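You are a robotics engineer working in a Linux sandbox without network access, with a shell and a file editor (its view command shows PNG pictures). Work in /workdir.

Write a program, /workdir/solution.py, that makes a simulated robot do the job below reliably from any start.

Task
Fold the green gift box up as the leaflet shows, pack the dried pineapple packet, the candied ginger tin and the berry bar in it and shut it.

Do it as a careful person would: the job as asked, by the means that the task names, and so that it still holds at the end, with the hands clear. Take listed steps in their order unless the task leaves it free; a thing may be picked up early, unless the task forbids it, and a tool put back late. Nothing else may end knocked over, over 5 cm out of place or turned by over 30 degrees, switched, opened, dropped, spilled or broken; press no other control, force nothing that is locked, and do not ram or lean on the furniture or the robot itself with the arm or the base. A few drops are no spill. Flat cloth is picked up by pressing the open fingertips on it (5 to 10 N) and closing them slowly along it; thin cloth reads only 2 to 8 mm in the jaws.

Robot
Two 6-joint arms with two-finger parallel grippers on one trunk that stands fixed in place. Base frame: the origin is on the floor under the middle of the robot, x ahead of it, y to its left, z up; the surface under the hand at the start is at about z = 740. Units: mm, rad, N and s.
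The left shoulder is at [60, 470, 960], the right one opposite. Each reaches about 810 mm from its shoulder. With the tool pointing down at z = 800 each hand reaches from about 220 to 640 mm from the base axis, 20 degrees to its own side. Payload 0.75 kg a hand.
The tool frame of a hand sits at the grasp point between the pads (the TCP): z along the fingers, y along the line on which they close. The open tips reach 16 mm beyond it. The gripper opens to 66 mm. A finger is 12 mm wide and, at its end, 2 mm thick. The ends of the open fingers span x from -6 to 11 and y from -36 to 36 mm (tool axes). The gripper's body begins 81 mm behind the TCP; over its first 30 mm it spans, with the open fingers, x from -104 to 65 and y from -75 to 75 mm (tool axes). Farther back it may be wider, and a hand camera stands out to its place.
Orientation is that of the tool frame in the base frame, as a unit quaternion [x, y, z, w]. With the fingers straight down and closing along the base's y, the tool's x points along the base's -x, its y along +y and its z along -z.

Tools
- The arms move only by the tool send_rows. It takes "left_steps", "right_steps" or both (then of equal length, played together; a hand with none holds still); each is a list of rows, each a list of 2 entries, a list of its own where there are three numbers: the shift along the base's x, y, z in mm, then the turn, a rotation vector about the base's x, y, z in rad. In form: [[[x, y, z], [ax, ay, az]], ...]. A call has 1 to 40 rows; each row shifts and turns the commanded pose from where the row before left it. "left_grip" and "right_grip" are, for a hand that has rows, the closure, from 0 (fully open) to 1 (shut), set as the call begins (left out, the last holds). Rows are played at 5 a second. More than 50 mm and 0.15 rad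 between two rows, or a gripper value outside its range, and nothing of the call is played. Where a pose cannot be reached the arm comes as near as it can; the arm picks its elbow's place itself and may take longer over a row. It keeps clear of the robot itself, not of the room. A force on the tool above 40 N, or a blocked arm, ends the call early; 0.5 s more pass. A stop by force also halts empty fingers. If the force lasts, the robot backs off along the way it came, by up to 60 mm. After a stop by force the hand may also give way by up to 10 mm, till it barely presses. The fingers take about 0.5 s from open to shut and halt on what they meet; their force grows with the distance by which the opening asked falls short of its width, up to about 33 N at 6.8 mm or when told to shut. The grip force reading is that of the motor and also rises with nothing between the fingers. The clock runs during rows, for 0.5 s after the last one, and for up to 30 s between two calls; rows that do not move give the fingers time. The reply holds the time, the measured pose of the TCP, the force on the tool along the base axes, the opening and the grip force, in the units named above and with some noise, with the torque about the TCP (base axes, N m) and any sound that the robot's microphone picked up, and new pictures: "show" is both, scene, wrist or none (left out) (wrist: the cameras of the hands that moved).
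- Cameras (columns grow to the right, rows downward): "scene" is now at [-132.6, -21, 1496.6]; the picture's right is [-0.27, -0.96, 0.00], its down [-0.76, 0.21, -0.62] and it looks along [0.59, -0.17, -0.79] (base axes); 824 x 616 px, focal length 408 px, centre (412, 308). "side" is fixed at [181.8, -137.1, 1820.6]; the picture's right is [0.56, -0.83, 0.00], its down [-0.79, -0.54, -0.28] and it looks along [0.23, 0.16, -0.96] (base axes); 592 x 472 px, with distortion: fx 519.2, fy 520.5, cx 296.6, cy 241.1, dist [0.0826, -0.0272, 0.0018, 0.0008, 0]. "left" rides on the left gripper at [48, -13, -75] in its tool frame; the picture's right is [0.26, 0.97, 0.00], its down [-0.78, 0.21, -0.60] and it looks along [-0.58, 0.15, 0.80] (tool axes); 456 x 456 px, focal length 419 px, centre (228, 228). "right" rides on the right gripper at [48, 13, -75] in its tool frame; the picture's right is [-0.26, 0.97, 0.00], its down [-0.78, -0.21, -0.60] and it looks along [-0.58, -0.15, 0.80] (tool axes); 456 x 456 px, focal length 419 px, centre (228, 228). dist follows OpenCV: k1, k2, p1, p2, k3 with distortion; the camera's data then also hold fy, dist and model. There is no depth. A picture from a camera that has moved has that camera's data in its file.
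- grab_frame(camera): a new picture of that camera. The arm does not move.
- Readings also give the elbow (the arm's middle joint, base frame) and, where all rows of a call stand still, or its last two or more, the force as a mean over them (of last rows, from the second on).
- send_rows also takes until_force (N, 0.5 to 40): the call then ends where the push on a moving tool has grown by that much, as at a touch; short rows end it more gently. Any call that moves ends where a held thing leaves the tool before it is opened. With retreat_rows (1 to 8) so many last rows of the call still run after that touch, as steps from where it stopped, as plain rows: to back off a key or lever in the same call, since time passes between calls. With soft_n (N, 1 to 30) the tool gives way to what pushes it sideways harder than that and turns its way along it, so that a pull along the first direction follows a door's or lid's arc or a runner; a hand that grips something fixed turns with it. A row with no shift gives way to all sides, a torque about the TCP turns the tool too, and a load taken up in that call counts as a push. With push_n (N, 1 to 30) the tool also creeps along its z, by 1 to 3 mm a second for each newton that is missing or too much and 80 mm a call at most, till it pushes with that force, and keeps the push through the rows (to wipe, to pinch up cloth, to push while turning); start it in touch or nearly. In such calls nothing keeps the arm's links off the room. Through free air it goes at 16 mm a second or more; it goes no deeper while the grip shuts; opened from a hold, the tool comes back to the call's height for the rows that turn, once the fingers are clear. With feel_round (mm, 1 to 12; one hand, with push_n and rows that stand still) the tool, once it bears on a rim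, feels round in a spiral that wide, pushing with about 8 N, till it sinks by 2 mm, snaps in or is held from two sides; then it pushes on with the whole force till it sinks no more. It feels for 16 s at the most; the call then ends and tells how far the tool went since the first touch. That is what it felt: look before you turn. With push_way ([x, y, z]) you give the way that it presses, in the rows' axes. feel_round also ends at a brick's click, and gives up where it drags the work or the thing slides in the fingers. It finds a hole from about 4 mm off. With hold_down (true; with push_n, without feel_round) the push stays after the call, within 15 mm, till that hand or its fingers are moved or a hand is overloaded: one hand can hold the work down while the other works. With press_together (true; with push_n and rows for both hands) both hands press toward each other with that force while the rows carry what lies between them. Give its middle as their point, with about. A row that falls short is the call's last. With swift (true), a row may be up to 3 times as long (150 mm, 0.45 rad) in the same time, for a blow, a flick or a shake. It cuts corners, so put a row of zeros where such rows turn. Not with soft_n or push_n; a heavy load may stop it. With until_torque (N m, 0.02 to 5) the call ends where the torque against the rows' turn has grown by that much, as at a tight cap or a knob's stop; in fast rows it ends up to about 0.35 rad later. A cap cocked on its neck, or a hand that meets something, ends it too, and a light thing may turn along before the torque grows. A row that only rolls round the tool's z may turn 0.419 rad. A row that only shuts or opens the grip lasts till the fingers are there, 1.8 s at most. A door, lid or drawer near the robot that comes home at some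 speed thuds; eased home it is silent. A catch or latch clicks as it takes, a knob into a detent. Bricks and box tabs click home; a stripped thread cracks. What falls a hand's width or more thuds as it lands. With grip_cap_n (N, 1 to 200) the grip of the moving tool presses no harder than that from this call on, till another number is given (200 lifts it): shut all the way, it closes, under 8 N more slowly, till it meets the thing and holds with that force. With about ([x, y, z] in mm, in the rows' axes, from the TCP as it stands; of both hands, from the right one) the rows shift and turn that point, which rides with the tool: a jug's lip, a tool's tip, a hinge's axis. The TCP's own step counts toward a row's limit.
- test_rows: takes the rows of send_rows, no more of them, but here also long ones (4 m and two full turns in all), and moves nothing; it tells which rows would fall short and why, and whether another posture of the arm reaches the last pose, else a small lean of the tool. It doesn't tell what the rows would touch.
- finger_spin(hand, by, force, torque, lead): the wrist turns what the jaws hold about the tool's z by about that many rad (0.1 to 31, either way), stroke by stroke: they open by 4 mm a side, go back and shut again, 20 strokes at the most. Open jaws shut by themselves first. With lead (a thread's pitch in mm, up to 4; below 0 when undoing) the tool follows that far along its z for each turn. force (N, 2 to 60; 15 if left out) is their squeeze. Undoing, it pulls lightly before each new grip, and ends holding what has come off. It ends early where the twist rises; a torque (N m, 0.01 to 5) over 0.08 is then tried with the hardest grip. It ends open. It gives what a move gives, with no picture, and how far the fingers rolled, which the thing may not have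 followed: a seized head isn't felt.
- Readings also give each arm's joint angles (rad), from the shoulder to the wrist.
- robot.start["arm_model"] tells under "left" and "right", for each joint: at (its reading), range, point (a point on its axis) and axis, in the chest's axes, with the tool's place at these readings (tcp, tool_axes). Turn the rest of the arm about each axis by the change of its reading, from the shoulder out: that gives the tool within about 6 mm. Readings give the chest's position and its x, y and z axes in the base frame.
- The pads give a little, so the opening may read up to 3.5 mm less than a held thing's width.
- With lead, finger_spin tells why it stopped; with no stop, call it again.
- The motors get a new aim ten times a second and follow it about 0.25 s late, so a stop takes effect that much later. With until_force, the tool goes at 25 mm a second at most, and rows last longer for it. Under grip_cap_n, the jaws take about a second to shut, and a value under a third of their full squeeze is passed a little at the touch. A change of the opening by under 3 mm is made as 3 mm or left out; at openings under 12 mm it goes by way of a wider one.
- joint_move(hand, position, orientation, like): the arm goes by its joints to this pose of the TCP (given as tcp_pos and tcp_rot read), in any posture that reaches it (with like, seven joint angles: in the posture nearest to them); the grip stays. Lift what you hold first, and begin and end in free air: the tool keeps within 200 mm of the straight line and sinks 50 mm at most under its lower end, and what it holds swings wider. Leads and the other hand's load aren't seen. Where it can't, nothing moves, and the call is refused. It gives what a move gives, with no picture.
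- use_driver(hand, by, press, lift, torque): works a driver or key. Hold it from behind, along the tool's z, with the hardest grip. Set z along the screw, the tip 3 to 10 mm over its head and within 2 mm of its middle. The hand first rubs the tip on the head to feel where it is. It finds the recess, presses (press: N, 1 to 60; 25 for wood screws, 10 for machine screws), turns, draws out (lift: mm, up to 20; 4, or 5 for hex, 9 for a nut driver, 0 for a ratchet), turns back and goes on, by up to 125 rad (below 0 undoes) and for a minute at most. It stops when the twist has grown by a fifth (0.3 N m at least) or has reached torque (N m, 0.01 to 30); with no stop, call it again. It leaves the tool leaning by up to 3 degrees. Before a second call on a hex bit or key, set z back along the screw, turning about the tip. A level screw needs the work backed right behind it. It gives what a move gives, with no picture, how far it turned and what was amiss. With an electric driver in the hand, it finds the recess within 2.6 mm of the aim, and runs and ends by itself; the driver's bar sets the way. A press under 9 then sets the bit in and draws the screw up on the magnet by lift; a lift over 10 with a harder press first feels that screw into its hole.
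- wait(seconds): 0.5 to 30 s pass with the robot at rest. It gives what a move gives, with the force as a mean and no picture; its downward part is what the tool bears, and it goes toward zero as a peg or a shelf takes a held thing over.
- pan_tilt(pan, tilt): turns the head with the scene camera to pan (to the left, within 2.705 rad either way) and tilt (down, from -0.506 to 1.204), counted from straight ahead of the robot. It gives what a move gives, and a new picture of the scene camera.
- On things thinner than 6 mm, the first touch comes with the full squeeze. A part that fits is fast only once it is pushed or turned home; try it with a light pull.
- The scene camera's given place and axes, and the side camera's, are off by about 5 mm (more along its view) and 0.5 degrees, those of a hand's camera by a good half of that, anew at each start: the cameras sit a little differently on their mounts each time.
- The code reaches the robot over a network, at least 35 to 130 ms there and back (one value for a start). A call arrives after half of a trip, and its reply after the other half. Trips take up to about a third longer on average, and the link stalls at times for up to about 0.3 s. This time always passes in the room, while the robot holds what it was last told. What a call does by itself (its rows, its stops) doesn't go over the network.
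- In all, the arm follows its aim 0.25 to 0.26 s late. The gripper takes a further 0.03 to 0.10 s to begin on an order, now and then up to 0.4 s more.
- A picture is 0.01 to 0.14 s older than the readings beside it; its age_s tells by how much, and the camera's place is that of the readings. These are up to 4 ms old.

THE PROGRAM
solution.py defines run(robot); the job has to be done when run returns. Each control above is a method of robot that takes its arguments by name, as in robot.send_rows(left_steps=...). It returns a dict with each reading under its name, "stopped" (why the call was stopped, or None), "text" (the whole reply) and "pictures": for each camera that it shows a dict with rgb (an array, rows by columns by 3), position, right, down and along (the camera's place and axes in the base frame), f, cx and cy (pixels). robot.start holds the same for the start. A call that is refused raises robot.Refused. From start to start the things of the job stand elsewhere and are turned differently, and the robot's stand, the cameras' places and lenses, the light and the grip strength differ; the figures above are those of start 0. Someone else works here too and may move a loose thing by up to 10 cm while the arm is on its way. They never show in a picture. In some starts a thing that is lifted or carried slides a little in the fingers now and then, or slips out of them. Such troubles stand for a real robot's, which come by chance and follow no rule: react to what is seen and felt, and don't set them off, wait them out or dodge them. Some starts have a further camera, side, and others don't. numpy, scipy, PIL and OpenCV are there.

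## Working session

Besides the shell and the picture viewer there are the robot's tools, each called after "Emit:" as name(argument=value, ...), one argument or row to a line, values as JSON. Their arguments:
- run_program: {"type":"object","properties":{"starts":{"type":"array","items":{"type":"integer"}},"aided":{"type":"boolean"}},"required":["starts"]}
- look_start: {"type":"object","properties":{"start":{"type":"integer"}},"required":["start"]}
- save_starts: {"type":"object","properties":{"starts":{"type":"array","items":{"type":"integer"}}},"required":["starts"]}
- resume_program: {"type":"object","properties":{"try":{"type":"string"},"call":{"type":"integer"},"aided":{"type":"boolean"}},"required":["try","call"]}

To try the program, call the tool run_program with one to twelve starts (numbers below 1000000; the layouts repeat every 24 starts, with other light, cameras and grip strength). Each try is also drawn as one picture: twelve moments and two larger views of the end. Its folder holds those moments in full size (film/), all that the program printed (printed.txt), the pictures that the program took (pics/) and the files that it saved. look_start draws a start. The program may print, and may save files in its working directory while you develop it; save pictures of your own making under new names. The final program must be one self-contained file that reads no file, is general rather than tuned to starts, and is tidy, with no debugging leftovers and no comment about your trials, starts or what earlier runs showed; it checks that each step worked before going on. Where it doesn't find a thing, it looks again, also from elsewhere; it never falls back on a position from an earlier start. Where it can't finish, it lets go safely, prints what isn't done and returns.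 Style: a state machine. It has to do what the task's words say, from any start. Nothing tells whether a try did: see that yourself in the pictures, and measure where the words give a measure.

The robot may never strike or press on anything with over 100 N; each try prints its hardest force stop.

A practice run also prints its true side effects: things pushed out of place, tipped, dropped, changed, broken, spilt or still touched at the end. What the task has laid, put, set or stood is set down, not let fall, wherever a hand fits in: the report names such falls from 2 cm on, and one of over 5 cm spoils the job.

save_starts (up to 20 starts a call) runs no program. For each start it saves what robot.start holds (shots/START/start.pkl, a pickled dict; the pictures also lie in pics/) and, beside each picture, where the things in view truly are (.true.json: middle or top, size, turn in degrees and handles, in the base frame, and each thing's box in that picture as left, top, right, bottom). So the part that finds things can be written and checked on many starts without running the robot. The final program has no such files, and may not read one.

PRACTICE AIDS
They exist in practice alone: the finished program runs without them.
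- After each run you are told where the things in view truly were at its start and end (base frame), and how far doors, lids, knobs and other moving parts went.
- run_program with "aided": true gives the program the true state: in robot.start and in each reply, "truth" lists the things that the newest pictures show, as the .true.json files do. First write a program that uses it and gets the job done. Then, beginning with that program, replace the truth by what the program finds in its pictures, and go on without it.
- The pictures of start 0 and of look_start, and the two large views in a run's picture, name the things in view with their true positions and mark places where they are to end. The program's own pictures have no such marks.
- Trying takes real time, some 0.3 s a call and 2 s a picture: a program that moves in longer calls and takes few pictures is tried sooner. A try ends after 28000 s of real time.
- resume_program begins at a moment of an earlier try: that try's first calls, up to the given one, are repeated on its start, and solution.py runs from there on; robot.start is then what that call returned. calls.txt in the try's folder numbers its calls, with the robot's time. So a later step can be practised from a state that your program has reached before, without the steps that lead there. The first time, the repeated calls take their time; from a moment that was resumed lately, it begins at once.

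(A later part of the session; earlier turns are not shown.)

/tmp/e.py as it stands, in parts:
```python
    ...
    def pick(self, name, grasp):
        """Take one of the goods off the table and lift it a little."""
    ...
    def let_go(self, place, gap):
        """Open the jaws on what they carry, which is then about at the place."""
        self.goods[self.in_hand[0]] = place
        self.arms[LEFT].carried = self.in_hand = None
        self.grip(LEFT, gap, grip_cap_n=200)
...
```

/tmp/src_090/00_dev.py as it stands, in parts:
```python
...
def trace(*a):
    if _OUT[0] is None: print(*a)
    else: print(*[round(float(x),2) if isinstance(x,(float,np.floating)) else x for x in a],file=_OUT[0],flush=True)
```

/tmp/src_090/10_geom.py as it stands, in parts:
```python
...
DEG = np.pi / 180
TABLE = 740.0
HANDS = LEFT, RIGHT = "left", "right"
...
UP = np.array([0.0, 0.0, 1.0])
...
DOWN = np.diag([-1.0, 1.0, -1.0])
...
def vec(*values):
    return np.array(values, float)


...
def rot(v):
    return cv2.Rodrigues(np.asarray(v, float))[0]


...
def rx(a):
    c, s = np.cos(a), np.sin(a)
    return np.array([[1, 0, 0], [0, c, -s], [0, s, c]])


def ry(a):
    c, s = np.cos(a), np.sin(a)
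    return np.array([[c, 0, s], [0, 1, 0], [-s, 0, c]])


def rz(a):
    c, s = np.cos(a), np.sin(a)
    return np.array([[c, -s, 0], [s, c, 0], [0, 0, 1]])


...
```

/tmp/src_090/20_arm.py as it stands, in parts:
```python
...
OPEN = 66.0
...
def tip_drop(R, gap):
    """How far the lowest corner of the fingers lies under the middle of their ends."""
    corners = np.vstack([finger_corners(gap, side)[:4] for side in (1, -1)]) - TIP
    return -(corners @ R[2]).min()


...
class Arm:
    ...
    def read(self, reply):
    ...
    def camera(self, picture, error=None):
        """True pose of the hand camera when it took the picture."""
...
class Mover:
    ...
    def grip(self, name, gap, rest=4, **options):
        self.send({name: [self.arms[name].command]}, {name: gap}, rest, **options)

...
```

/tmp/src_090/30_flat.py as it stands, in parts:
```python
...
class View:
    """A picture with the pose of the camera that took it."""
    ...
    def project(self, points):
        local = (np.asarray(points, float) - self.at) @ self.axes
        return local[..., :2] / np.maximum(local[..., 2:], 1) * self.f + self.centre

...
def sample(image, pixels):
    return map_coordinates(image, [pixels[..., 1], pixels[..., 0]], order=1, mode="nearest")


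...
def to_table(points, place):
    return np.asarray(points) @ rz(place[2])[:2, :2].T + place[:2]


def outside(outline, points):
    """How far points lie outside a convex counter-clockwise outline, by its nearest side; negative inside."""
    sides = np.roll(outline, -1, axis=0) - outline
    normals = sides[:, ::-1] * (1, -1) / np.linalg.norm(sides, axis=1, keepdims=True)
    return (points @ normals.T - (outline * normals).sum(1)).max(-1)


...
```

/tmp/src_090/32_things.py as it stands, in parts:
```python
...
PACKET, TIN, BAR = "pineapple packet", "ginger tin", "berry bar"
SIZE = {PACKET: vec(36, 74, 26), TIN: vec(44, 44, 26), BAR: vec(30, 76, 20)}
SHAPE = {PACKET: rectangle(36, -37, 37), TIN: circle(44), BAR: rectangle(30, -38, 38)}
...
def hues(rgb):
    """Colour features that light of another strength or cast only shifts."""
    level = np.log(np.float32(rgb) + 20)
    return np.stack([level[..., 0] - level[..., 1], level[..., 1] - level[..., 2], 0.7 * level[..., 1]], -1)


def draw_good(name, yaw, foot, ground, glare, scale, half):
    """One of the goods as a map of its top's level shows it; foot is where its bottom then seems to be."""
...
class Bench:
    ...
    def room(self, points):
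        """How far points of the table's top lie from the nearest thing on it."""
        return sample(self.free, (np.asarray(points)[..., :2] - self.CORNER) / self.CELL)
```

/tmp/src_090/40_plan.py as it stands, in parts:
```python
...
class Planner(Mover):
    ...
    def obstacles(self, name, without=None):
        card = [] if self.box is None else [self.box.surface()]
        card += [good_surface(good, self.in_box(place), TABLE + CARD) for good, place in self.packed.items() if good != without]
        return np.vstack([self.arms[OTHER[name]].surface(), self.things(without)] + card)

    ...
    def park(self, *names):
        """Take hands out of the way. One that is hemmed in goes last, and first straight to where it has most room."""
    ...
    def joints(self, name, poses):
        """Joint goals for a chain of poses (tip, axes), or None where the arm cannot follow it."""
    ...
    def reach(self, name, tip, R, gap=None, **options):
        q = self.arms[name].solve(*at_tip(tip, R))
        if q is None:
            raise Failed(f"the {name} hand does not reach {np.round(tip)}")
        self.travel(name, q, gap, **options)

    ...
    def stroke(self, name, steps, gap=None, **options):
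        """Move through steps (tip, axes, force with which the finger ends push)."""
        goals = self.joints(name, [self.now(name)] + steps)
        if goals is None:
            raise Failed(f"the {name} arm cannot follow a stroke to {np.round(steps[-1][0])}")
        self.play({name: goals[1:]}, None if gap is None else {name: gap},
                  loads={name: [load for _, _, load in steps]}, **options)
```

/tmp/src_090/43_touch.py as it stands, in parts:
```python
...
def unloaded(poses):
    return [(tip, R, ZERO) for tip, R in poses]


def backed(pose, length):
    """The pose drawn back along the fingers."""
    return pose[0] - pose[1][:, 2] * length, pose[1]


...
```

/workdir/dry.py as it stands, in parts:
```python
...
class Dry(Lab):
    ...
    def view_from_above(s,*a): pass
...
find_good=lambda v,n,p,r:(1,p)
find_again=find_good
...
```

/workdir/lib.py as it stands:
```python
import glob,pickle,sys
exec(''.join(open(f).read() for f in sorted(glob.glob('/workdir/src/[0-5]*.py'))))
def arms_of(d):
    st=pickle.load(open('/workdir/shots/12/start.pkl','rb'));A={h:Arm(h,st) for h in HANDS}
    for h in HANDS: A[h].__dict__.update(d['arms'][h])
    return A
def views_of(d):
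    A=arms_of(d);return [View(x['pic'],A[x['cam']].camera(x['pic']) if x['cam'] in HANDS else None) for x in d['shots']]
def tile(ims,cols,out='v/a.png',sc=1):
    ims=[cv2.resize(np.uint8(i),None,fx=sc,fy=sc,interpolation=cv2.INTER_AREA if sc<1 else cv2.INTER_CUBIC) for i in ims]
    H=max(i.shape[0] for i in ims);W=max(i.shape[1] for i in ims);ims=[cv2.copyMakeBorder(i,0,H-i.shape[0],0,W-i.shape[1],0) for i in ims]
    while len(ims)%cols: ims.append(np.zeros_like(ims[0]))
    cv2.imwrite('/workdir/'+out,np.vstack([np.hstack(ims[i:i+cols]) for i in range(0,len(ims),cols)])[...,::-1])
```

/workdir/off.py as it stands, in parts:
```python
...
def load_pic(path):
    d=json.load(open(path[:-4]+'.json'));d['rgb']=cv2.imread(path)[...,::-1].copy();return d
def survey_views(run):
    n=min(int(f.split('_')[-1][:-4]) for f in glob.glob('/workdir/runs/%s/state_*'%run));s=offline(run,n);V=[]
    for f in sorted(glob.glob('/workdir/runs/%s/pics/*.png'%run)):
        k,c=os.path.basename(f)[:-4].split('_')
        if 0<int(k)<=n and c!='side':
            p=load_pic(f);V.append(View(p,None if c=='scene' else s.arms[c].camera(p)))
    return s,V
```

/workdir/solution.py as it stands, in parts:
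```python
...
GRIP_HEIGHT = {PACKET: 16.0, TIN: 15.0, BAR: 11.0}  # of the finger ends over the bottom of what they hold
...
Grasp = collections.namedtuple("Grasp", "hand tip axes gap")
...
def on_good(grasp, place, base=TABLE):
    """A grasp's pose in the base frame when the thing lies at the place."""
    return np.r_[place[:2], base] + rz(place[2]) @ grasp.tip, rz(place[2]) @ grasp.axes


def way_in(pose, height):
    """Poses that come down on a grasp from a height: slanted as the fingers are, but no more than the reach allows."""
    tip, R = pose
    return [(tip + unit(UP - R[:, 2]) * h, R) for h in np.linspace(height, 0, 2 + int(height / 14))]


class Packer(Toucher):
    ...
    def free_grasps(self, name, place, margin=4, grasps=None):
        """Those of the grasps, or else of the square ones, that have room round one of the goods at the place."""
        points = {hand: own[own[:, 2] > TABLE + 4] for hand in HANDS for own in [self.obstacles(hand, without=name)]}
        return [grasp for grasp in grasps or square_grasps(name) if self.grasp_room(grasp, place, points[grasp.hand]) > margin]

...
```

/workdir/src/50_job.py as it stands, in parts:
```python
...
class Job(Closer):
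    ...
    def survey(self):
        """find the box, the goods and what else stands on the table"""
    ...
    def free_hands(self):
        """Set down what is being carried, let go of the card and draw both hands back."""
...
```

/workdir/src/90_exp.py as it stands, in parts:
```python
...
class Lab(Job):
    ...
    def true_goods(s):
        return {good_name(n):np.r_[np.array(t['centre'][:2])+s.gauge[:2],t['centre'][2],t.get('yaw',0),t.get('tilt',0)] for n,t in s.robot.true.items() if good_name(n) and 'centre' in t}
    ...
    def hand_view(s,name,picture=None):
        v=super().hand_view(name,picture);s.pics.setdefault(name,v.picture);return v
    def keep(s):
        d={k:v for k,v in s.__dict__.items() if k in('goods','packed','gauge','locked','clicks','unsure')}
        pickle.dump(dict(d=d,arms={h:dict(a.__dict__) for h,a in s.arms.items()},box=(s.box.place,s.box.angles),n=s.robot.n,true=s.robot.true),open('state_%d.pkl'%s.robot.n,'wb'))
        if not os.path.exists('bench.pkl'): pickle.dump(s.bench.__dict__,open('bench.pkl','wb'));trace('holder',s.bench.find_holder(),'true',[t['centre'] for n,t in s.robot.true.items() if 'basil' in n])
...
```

View /workdir/v/a.png

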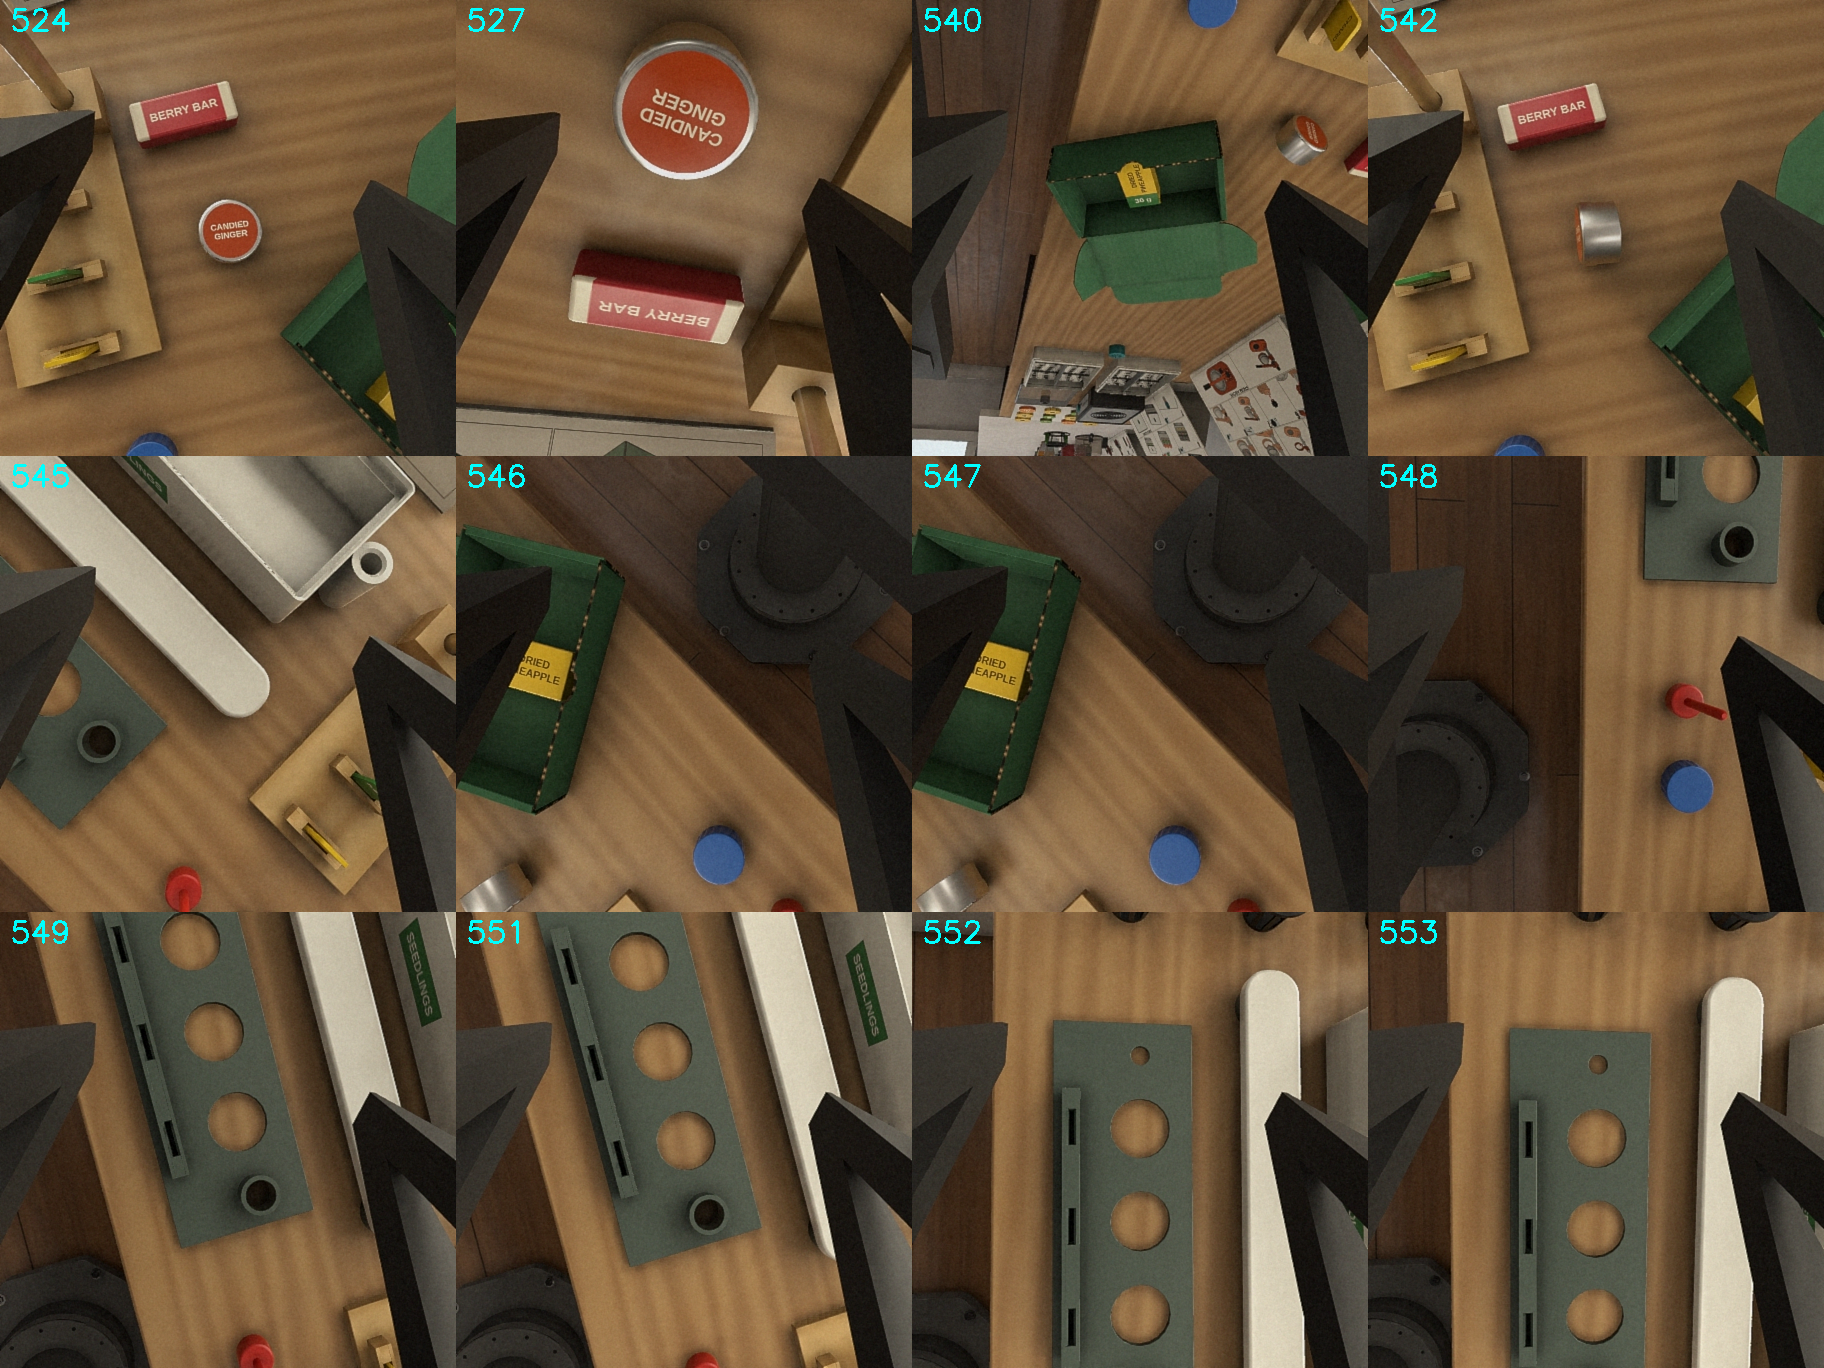

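```bash
cd /workdir && grep -n 'good\|FAILED\|STEP\|before' runs/090_start40/out.txt | cut -c1-140 | sed -n '1,45p'; grep -h -B1 -A4 'TEXT.*held thing left' runs/090*/out.txt runs/091*/out.txt | grep -A4 -B1 'row [4-9]' | grep 'good\|TEXT\|before'| cut -c1-120; grep -n 'def \|^class ' src/30_flat.py; sed -n 1,75p src/30_flat.py
```

```text
2:STEP calibrate_arm left call 5
5:STEP calibrate_arm right call 17
8:  good pineapple packet [588.7 -37.8] 338 true [586.22 -36.43 753.   158.     0.  ]
9:  good ginger tin [373.  -80.4] 0 true [371.22 -80.43 753.   151.     0.  ]
10:  good berry bar [510.8  91.6] 170 true [508.22  92.57 750.   172.     0.  ]
13:  good ginger tin [373.  -80.4] 0 true [371.27 -80.41 753.   151.     0.  ]
15:  before pick ginger tin 0.78 [ 0.  -0.8  0. ]
17:  good ginger tin [290.7 302.7] 0 true [ 287.27  301.59  753.   -179.      0.  ]
19:  good pineapple packet [587.9 -37.8] 338 true [586.2  -36.39 753.   158.     0.  ]
20:STEP draw_nearer pineapple packet call 57
22:  good pineapple packet [564.84 -28.65] 330 true [559.2  -26.39 758.   148.    90.  ]
24:  good pineapple packet [564.84 -28.65] 331 true [559.27 -26.41 758.   148.    90.  ]
25:STEP draw_nearer pineapple packet call 72
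27:  good pineapple packet [482.77   3.83] 331 true [ 477.27    6.59  758.   -110.     90.  ]
29:  good pineapple packet [483.57   3.83] 336 true [ 477.27    6.58  758.   -110.     90.  ]
31:  before pick pineapple packet 0.4 [-2.   11.6  -0.08]
32:FAILED the pineapple packet is not where it was ['make_room', 'pick']
33:STEP free_hands call 89
34:  good pineapple packet [476.37 -15.37] 166 true [ 477.27    6.58  758.   -110.     90.  ]
36:  good pineapple packet [476.37 -15.37] 164 true [ 477.23    6.61  758.   -110.     90.  ]
38:  before pick pineapple packet 0.5 [-8.4   2.8  -0.23]
39:FAILED the pineapple packet is not where it was ['make_room', 'pick']
40:STEP free_hands call 101
41:  good pineapple packet [476.37 -14.57] 170 true [ 477.23    6.61  758.   -110.     90.  ]
43:  good pineapple packet [476.37 -14.57] 170 true [ 477.23    6.61  758.   -110.     90.  ]
45:  before pick pineapple packet 0.47 [-8.    2.   -0.16]
46:FAILED the pineapple packet is not where it was ['make_room', 'pick']
47:STEP free_hands call 112
48:  good pineapple packet [476.37 -14.57] 170 true [ 477.23    6.61  758.   -110.     90.  ]
50:  good pineapple packet [483.17   5.03] 331 true [ 477.27    6.58  758.   -110.     90.  ]
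52:  before pick pineapple packet 0.43 [ -8.4 -12.8   0.1]
53:FAILED the pineapple packet is not where it was ['make_room', 'pick']
54:STEP free_hands call 123
55:  good pineapple packet [476.37 -14.97] 170 true [ 477.27    6.58  758.   -110.     90.  ]
57:  good pineapple packet [476.37 -14.17] 170 true [ 477.24    6.58  758.   -110.     90.  ]
59:  before pick pineapple packet 0.5 [-8.8   2.   -0.35]
60:FAILED the pineapple packet is not where it was ['make_room', 'pick']
61:STEP free_hands call 134
62:  good pineapple packet [476.37 -14.17] 170 true [ 477.24    6.58  758.   -110.     90.  ]
64:  good pineapple packet [476.37 -14.17] 170 true [ 477.33    6.62  758.   -110.     90.  ]
66:  before pick pineapple packet 0.5 [-8.8   0.8  -0.32]
67:FAILED the pineapple packet is not where it was ['make_room', 'pick']
68:STEP free_hands call 146
69:  good pineapple packet [476.37 -14.17] 170 true [ 477.33    6.62  758.   -110.     90.  ]
71:  good pineapple packet [483.17   4.63] 331 true [ 477.25    6.6   758.   -110.     90.  ]
  before pick ginger tin 0.79 [-1.2  0.   0. ]
   TEXT 480 stopped in row 5 (left hand): the held thing left the tool; the commanded pose is now the measured one
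  before pick berry bar left 0.54 [-0.4  -0.8  -0.08] [ 0.  0. 11.] [-0.26  0.   -0.97]
   TEXT 74 stopped in row 5 (left hand): the held thing left the tool; the commanded pose is now the measured one
  good berry bar [271.99 -24.34] 274 true [269.63 -23.34 750.    95.     0.  ]
  before pick berry bar left 0.71 [-0.4  0.   0. ] [ 0.  0. 11.] [ 0.  0. -1.]
   TEXT 94 stopped in row 5 (left hand): the held thing left the tool; the commanded pose is now the measured one
  good berry bar [271.22 -24.87] 274 true [269.64 -24.32 750.    95.     0.  ]
  before pick ginger tin left 0.81 [1.2 0.  0. ] [ 0.  0. 15.] [-0.26  0.   -0.97]
   TEXT 45 stopped in row 5 (left hand): the held thing left the tool; the commanded pose is now the measured one
  good ginger tin [374.57 -77.81] 0 true [373.43 -78.4  753.   161.     0.  ]
  before pick ginger tin left 0.77 [-0.8  0.8  0. ] [ 0.  0. 15.] [ 0.21  0.   -0.98]
   TEXT 66 stopped in row 5 (left hand): the held thing left the tool; the commanded pose is now the measured one
  good ginger tin [361.27 -70.3 ] 0 true [360.58 -72.4  753.   174.     0.  ]
  before pick pineapple packet left 0.75 [-1.2 -0.8  0. ] [ 0.  0. 16.] [-0.21  0.   -0.98]
   TEXT 521 stopped in row 5 (left hand): the held thing left the tool; the commanded pose is now the measured one
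  before pick ginger tin left 0.77 [-1.2 -0.8  0. ] [ 0.  0. 15.] [ 0.  0. -1.]
   TEXT 498 stopped in row 5 (left hand): the held thing left the tool; the commanded pose is now the measured one
15:def along_polygon(corners, step):
29:class View:
32:    def __init__(self, picture, pose=None):
40:    def project(self, points):
44:    def rays(self, pixels):
47:    def on_level(self, pixels, z, pose=None):
54:    def from_above(self, image, corner, size, scale, z):
60:    def card_mask(self):
64:    def wood_mask(self):
68:    def bare_mask(self, blank):
79:    def card_border(self):
101:def sample(image, pixels):
105:def to_local(points, place):
110:def to_table(points, place):
114:def outside(outline, points):
121:def fit_outline(seen, start, prior, scales):
127:        def misses(y):
136:def find_blank(view):
159:def shifted(pose, x):
164:def locate_camera(view, border, place, size):
166:    def seen(x):
174:def finger_edges(arm, image, gap):
196:def finger_points(arm, views, gap):
217:def finger_misses(arm, error, points, view, gap):
228:def information(arm, q, target):
232:    def seen(error):
241:def calibrate(arm, pictures, place):
259:    def misses(x):

# ---------------------------------------------------------------- the flat blank

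CARD = 1.5
# Right half of the blank's outline. Box frame: origin under the middle of the floor, y toward the lid.
HALF_OUTLINE = np.array([
    (0, -90.2), (3.9, -91.1), (5.9, -92), (9.3, -95.4), (11.2, -101), (83.5, -101), (84.8, -99.5), (105.4, -98),
    (130.3, -83.6), (130.2, -57.4), (125.1, -52), (135.4, -51.9), (136.7, -48.9), (189, -45.8), (189, 45.8),
    (136.7, 48.9), (135.4, 51.9), (125.1, 52), (130.2, 57.4), (130.2, 83.5), (105.4, 97.9), (84.8, 99.5),
    (77.1, 101.8), (90.6, 107.1), (100.6, 115.8), (111.2, 130.4), (119.2, 145.2), (119.2, 181.2), (78.5, 195.5),
    (77.1, 199.9), (73.4, 201.1), (73.2, 224.3), (71.4, 231.8), (66.9, 238.4), (60.6, 242.9), (52.9, 245), (0, 245)])
OUTLINE = np.vstack([HALF_OUTLINE, (HALF_OUTLINE * (-1, 1))[-2:0:-1]])


def along_polygon(corners, step):
    """Evenly spread points on a counter-clockwise polygon, and the outward normals there."""
    points, normals = [], []
    for a, b in zip(corners, np.roll(corners, -1, axis=0)):
        n = max(1, int(np.linalg.norm(b - a) / step))
        points.append(a + np.outer((np.arange(n) + 0.5) / n, b - a))
        normals.append(np.tile(unit((b[1] - a[1], a[0] - b[0])), (n, 1)))
    return np.vstack(points), np.vstack(normals)


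RIM, RIM_NORMALS = along_polygon(OUTLINE, 0.5)
RIM_TREE = cKDTree(RIM)


class View:
    """A picture with the pose of the camera that took it."""

    def __init__(self, picture, pose=None):
        self.picture = picture
        self.at, self.axes = pose or picture_pose(picture)
        self.f, self.centre = picture["f"], vec(picture["cx"], picture["cy"]) - 0.5
        self.image = cv2.GaussianBlur(picture["rgb"].astype(np.float32), (0, 0), 0.8)
        red, green = self.image[..., 0], self.image[..., 1]
        self.greenness = (green - red) / (green + red + 20)

    def project(self, points):
        local = (np.asarray(points, float) - self.at) @ self.axes
        return local[..., :2] / np.maximum(local[..., 2:], 1) * self.f + self.centre

    def rays(self, pixels):
        return np.column_stack([(pixels - self.centre) / self.f, np.ones(len(pixels))])

    def on_level(self, pixels, z, pose=None):
        """Where the pixels' rays meet the level z, and their depths there."""
        at, axes = pose or (self.at, self.axes)
        rays = self.rays(pixels) @ axes.T
        depth = (z - at[2]) / np.minimum(rays[:, 2], -1e-3)
        return at[:2] + rays[:, :2] * depth[:, None], depth

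    def from_above(self, image, corner, size, scale, z):
        """The image on the level z, as a map whose rows run along y and whose columns run along x."""
        x, y = np.meshgrid(corner[0] + scale * np.arange(size[0]), corner[1] + scale * np.arange(size[1]))
        pixels = self.project(np.dstack([x, y, np.full(x.shape, z)])).astype(np.float32)
        return cv2.remap(image, pixels[..., 0], pixels[..., 1], cv2.INTER_LINEAR)

    def card_mask(self):
        mask = (self.greenness > 0.08) & (self.image[..., 1] > 1.12 * self.image[..., 2])
        return cv2.morphologyEx(mask.astype(np.uint8), cv2.MORPH_OPEN, np.ones((3, 3)))

    def wood_mask(self):
        mask = (self.greenness < -0.04) & (self.image[..., 0] > 1.3 * self.image[..., 2]) & (self.image[..., 0] > 55)
        return cv2.morphologyEx(mask.astype(np.uint8), cv2.MORPH_OPEN, np.ones((3, 3)))

    def bare_mask(self, blank):
        """Pixels that show the bare table or the flat blank on it."""
        warmth, wood = np.log((self.image[..., 0] + 20) / (self.image[..., 2] + 20)), self.wood_mask() > 0
        bare = np.zeros(wood.shape, np.uint8)
        if wood.mean() > 0.1:
            bare = wood & (abs(warmth - np.percentile(warmth[wood], 75)) < 0.25)
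            bare &= abs(self.greenness - np.percentile(self.greenness[wood], 35)) < 0.09
            bare = cv2.erode(np.uint8(bare) * 255, np.ones((3, 3)))
```

```bash
cd /workdir && cat > /tmp/c1.py <<'E'
exec(open('/workdir/off.py').read())
def top_stats(view,name,place,base=TABLE):
    pts=to_table(np.array([p for p in np.mgrid[-40:40:2.,-40:40:2.].reshape(2,-1).T if outside(SHAPE[name],p[None])[0]<-3]),place)
    px=view.project(np.column_stack([pts,np.full(len(pts),base+SIZE[name][2])]))
    f=hues(view.image);return np.array([sample(f[...,k],px).mean() for k in range(3)])
out={n:[] for n in SIZE}
for run in sys.argv[1:]:
    s,V=survey_views(run)
    for name in SIZE:
        p=s.goods[name]
        for v in V[-6:]:
            u=v.project(np.r_[p[:2],765])
            if v.image.shape[0]==456 and abs(u-228).max()<60:
                sc,pl=find_again(v,name,p,10);out[name].append(np.r_[sc,top_stats(v,name,pl)])
for n in out:
    a=np.array(out[n]);a=a[a[:,0]>.53];print(n,len(a),'min',a.min(0),'max',a.max(0),'med',np.median(a,0))
    d=draw_good(n,0,vec(0,0),vec(160,110,70),0,1,50);d2=draw_good(n,0,vec(0,0),vec(160,110,70),.35,1,50)
    m=outside(SHAPE[n],np.dstack(np.meshgrid(*[np.arange(-50,51.)]*2)))<-3;print('  drawn',hues(d)[m].mean(0),hues(d2)[m].mean(0))
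s,V=survey_views('091_start94');p=load_pic('runs/091_start94/pics/552_left.png');v=View(p,s.arms[LEFT].camera(p));sc,pl=find_good(v,TIN,(414,570),30);print(sc,pl,top_stats(v,TIN,pl))
E
python3 /tmp/c1.py $(ls runs | grep -E '^(089|090|091)_' | tr '\n' ' ')
```

```text
Traceback (most recent call last):
  File "/tmp/c1.py", line 16, in <module>
    a=np.array(out[n]);a=a[a[:,0]>.53];print(n,len(a),'min',a.min(0),'max',a.max(0),'med',np.median(a,0))
                           ~^^^^^
IndexError: too many indices for array: array is 1-dimensional, but 2 were indexed
```

```bash
cd /workdir && sed -i 's/if 0<int(k)<=n and c!=/if 0<int(k)<=n+12 and c!=/' off.py && sed -i 's/for v in V\[-6:\]/for v in V[-10:]/; s/abs(u-228).max()<60/abs(u-228).max()<60 and np.linalg.norm(v.at[:2]-p[:2])<300/' /tmp/c1.py && python3 /tmp/c1.py $(ls runs | grep -E '^(089|090|091)_' | tr '\n' ' ')
```

```text
pineapple packet 39 min [0.84 0.01 0.83 3.25] max [0.9  0.11 1.08 3.73] med [0.88 0.07 0.9  3.59]
  drawn [-0.02  1.06  3.63] [0.01 0.46 3.73]
ginger tin 26 min [0.78 0.52 0.27 2.99] max [0.83 0.68 0.46 3.41] med [0.81 0.6  0.35 3.3 ]
  drawn [0.74 0.4  3.26] [0.39 0.15 3.55]
berry bar 4 min [0.8  0.63 0.02 3.26] max [0.82 0.66 0.06 3.32] med [0.81 0.64 0.02 3.28]
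  drawn [ 0.81 -0.05  3.16] [ 0.38 -0.01  3.52]Traceback (most recent call last):
  File "/tmp/c1.py", line 19, in <module>
    s,V=survey_views('091_start94');p=load_pic('runs/091_start94/pics/552_left.png');v=View(p,s.arms[LEFT].camera(p));sc,pl=find_good(v,TIN,(414,570),30);print(sc,pl,top_stats(v,TIN,pl))
                                      ~~~~~~~~^^^^^^^^^^^^^^^^^^^^^^^^^^^^^^^^^^^^^^
  File "<string>", line 18, in load_pic
FileNotFoundError: [Errno 2] No such file or directory: 'runs/091_start94/pics/552_left.json'
```

```bash
cd /workdir && ls runs/091_start94/pics | awk -F_ '$1>=536 && $1<=560' | tr '\n' ' '; ls runs/091_start94/pics | wc -l; ls runs/091_start94/pics/*.json | wc -l; ls runs/091_start94/pics/*.json | tail -3; ls runs/090_start40/pics | tr '\n' ' ' | cut -c1-1500; du -sh runs; df -h /workdir | tail -1
```

```text
539_scene.json 539_scene.png 540_left.json 540_left.png 541_right.json 541_right.png 542_left.json 542_left.png 544_scene.json 544_scene.png 545_left.json 545_left.png 546_left.json 546_left.png 547_left.json 547_left.png 548_left.json 548_left.png 549_left.json 549_left.png 551_left.json 551_left.png 552_left.json 552_left.png 553_left.json 553_left.png 554_left.json 554_left.png 555_left.json 555_left.png 560_left.json 560_left.png 430
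215
runs/091_start94/pics/675_left.json
runs/091_start94/pics/677_left.json
runs/091_start94/pics/679_left.json
000_left.json 000_left.png 000_right.json 000_right.png 000_scene.json 000_scene.png 000_side.json 000_side.png 006_scene.json 006_scene.png 007_left.json 007_left.png 009_left.json 009_left.png 010_left.json 010_left.png 012_left.json 012_left.png 013_scene.json 013_scene.png 014_left.json 014_left.png 016_left.json 016_left.png 017_left.json 017_left.png 019_scene.json 019_scene.png 020_left.json 020_left.png 023_scene.json 023_scene.png 024_right.json 024_right.png 026_right.json 026_right.png 027_right.json 027_right.png 029_right.json 029_right.png 030_scene.json 030_scene.png 031_right.json 031_right.png 032_right.json 032_right.png 034_right.json 034_right.png 036_scene.json 036_scene.png 037_right.json 037_right.png 041_scene.json 041_scene.png 042_left.json 042_left.png 043_left.json 043_left.png 045_left.json 045_left.png 047_left.json 047_left.png 049_left.json 049_left.png 050_left.json 050_left.png 052_left.json 052_left.png 054_left.json 054_left.png 055_left.json 055_left.png 058_scene.json 058_scene.png 059_left.json 059_left.png 063_left.json 063_left.png 069_left.json 069_left.png 074_left.json 074_left.png 077_scene.json 077_scene.png 078_left.json 078_left.png 079_left.json 079_left.png 080_left.json 080_left.png 082_left.json 082_left.png 086_scene.json 086_scene.png 092_left.json 092_left.png 093_left.json 093_left.png 096_scene.json 096_scene.png 097_left.json 097_left.png 098_left.json 098_left.png 099_left.json 099_left.png 100_left.json 100_left.png 
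11G	runs
/dev/vda        252G   12G   70G  15% /
```

```bash
cd /workdir && cat dry.py | head -60; cat > /tmp/c2.py <<'E'
exec(open('/tmp/c1.py').read().split('out={n')[0])
s,V=survey_views('091_start94')
for k in (549,552):
    p=load_pic('/workdir/runs/091_start94/pics/%d_left.png'%k);v=View(p,s.arms[LEFT].camera(p));sc,pl=find_good(v,TIN,(414,570 if k==552 else 436),30);print(sc,pl,top_stats(v,TIN,pl))
D='/workdir/runs/090_start40/pics/'
F=[f for f in sorted(glob.glob(D+'*_left.png')) if 78<=int(f.split('/')[-1][:3])][:8]
ims=[]
for f in F:
    im=cv2.imread(f);cv2.putText(im,f.split('/')[-1][:3],(10,30),0,1,(255,255,0),2);ims.append(im)
cv2.imwrite('/workdir/v/a.png',np.vstack([np.hstack(ims[k:k+4]) for k in (0,4)]))
E
python3 /tmp/c2.py
```

```text
# kinematic dry run over layouts: python3 dry.py [-v] k...
import sys,os,pickle,time
exec(open('/workdir/lib.py').read());exec(open('/workdir/src/90_exp.py').read());os.makedirs('/tmp/dry',exist_ok=True);os.chdir('/tmp/dry')
LAY=pickle.load(open('/workdir/layouts.pkl','rb'))
class Fake:
    start=pickle.load(open('/workdir/shots/12/start.pkl','rb'));Refused=KeyError
    def wait(s,**k): return s.start
class Dry(Lab):
    max_fails=0
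    def send(s,commands,gaps=None,*a,**k):
        for h in commands: s.arms[h].q=s.arms[h].goal;s.arms[h].command=commands[h][-1]
        for h,g in (gaps or {}).items(): s.arms[h].gap=g if g else (5.6 if 'hold_wall' in [f.name for f in traceback.extract_stack()] else 1)
        s.robot.n+=1
    def note(s,r): return r
    def synchronise(s,h): pass
    def see_blank(s): pass
    def see_good(s,n): s.unsure.discard(n);return s.goods[n]
    def see_packed(s):
        for n in list(s.unsure):
            p=s.goods[n];l=np.r_[to_local(p[:2],s.box.place),p[2]-s.box.place[2]]
            if abs(l[:2]).max()<70: s.packed[n]=l;s.goods.pop(n);s.unsure.discard(n)
    def calibrate_arm(s,h): pass
    def check_held(s): pass
    def hand_view(s,*a): return None
    def map_bench(s,v): pass
    def confirm_box(s): pass
    def view_from_above(s,*a): pass
    def scene(s): pass
    def grasp_seen(s,n,g): return g
    def press_side(s,h): super().press_side(h);s.clicks+=1
    def look(s): s.park(*HANDS);return s.box.angles
    def fold_side(s,h): super().fold_side(h)
    def raise_front(s): super().raise_front();s.box=s.box.bent({'front':88})
find_good=lambda v,n,p,r:(1,p)
find_again=find_good
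def cached(k):
    f='/tmp/dry/lay_%s.pkl'%k
    if not os.path.exists(f): o,V=survey_views(k);B=Bench(V[0],o.box.place,o.goods);[B.add(v) for v in V[1:]];B.update();pickle.dump((B.__dict__,o.box.place,o.goods),open(f,'wb'))
    return pickle.load(open(f,'rb'))
for k in [int(a) if a.isdigit() and len(a)<3 else a for a in sys.argv[1:] if a[0]!='-']:
    if isinstance(k,str): exec(open('/workdir/off.py').read().split('sys.argv=_a')[1]);c=cached(k);LAY=dict(enumerate(LAY)) if isinstance(LAY,list) else LAY;k=100+int(k.split('start')[1]);LAY[k]=c
    s=Dry(Fake());_OUT[0]=open('log%d.txt'%k,'w');t0=time.time()
    s.bench=Bench.__new__(Bench);s.bench.__dict__.update(LAY[k][0]);s.box=Box(LAY[k][1]);s.goods=dict(LAY[k][2])
    for h in HANDS: s.arms[h].q=s.arms[h].goal=s.parked(h)
    try: s.run_from(s.align)
    except KeyboardInterrupt: pass
    L=open('log%d.txt'%k).read().split('\n')
    if '-v' in sys.argv: print('\n'.join(L))
    else: print(k,'calls',s.robot.n,'t',round(time.time()-t0),' '.join(l.split()[1][:4] for l in L if l.split()[1:2] and l.split()[1] in('drag_blank','make_room','fetch','drag_good')),'|',*[l for l in L if 'FAILED' in l],'NEAR',sum('NEAR' in l for l in L),flush=True)
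    if '-m' in sys.argv: pickle.dump(dict(box=(s.box.place,s.box.angles),goods=s.goods,packed=s.packed,q={h:a.goal for h,a in s.arms.items()}),open('end%d.pkl'%k,'wb'))
0.6336312890052795 [416.5 435.2   0. ] [0.23 0.34 3.29]
0.6561874151229858 [417.3 570.8   0. ] [0.24 0.36 3.34]
```

View /workdir/v/a.png

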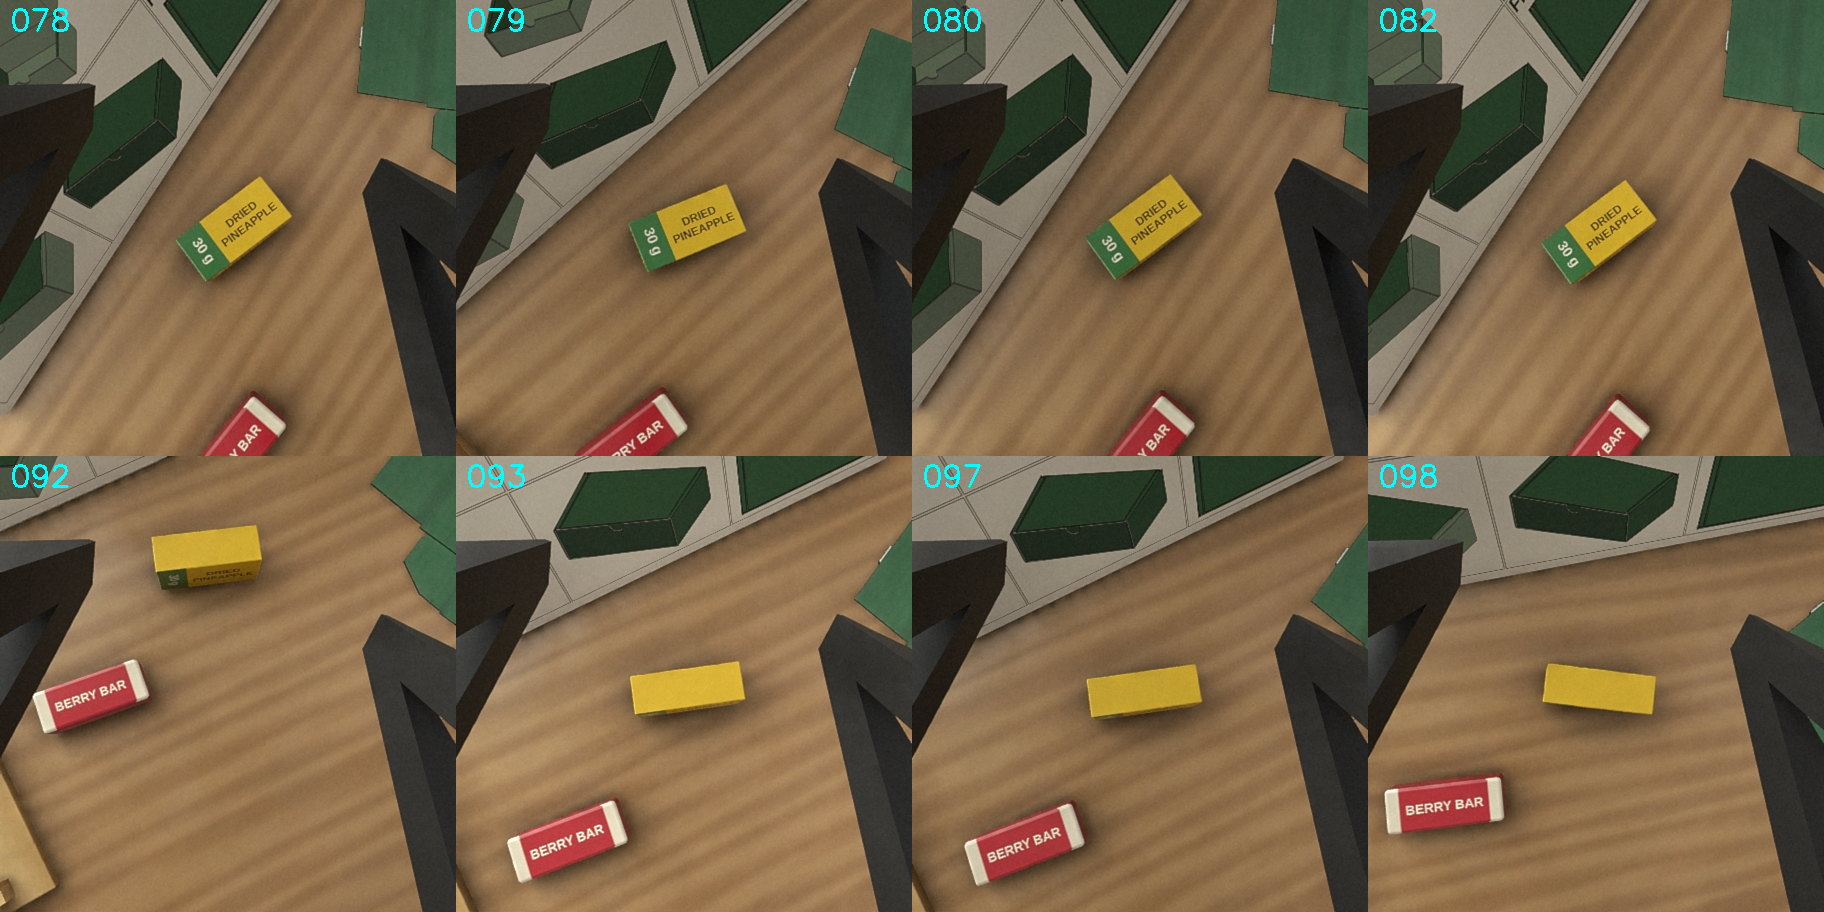

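```bash
cd /workdir && cat > /tmp/e_tip.py <<'E'
def tip_over(s,name):
    place=s.goods[name];w,l,h=SIZE[name];opts=[]
    for turn in (range(0,360,30) if name==TIN else (90,270)):
        for sg in (1,-1):
            for lean in ((0,) if name==TIN else (0,15,-15,30,-30)):
                A=rz(turn*DEG)@(ry(sg*42*DEG) if name==TIN else ry(lean*DEG)@rx(sg*22*DEG))@DOWN;gap=w+18
                g=Grasp(LEFT,vec(0,0,max(GRIP_HEIGHT[name]-2,tip_drop(A,gap)+1)),A,gap)
                axis=rz(place[2]+turn*DEG)[:,1 if name==TIN else 0];ang=-sg*(88 if name==TIN else 66)*DEG
                tip,R=on_good(g,place);c=np.r_[place[:2],TABLE+h/2]
                poses=[]
                for t in np.linspace(0,1,8):
                    M=rot(axis*ang*t);poses.append((c+25*UP+M@(tip-c),M@R))
                low=abs(w/2*np.sin(ang))+abs(h/2*np.cos(ang))-h/2
                poses.append((poses[-1][0]+(low-24)*UP,poses[-1][1]));poses.append(backed(poses[-1],50))
                G=s.joints(LEFT,poses)
                if G and s.free_grasps(name,place,4,[g]):
                    r=min(s.room(LEFT,q,gap,s.obstacles(LEFT,name)) for q in G)
                    opts.append((r,len(opts),g,poses))
    if not opts or max(opts)[0]<2: trace('cannot tip',name);return False
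    r,_,g,poses=max(opts);s.pick(name,g);s.stroke(LEFT,unloaded(poses[:-1]));s.let_go(place,w+10);s.stroke(LEFT,unloaded(poses[-1:]));s.grip(LEFT,OPEN);return True
E
cat /tmp/e_tip.py - <<'E' | ./mk.sh
def exp(s):
    s.survey();s.keep();data=[]
    for name in SIZE:
        s.park(*HANDS)
        try:
            if not tip_over(s,name): continue
        except Failed as e: trace('F',e);s.free_hands();continue
        p=s.goods[name]
        for d in ((0,0),(25,20),(-70,40)):
            v=s.view_from_above(LEFT,p[:2]+d);data.append((name,'above',v.picture,(v.at,v.axes),s.true_goods().get(name)))
        t=s.true_goods()[name];trace('tipped',name,t);s.goods[name]=np.r_[t[:2],p[2]]
        for g in s.free_grasps(name,s.goods[name])[:1]:
            s.reach(LEFT,*way_in(on_good(g,s.goods[name]),48)[0],g.gap);v=s.hand_view(LEFT);data.append((name,'near',v.picture,(v.at,v.axes),t))
    pickle.dump(data,open('tipped.pkl','wb'))
E
```

```text
(no output)
```

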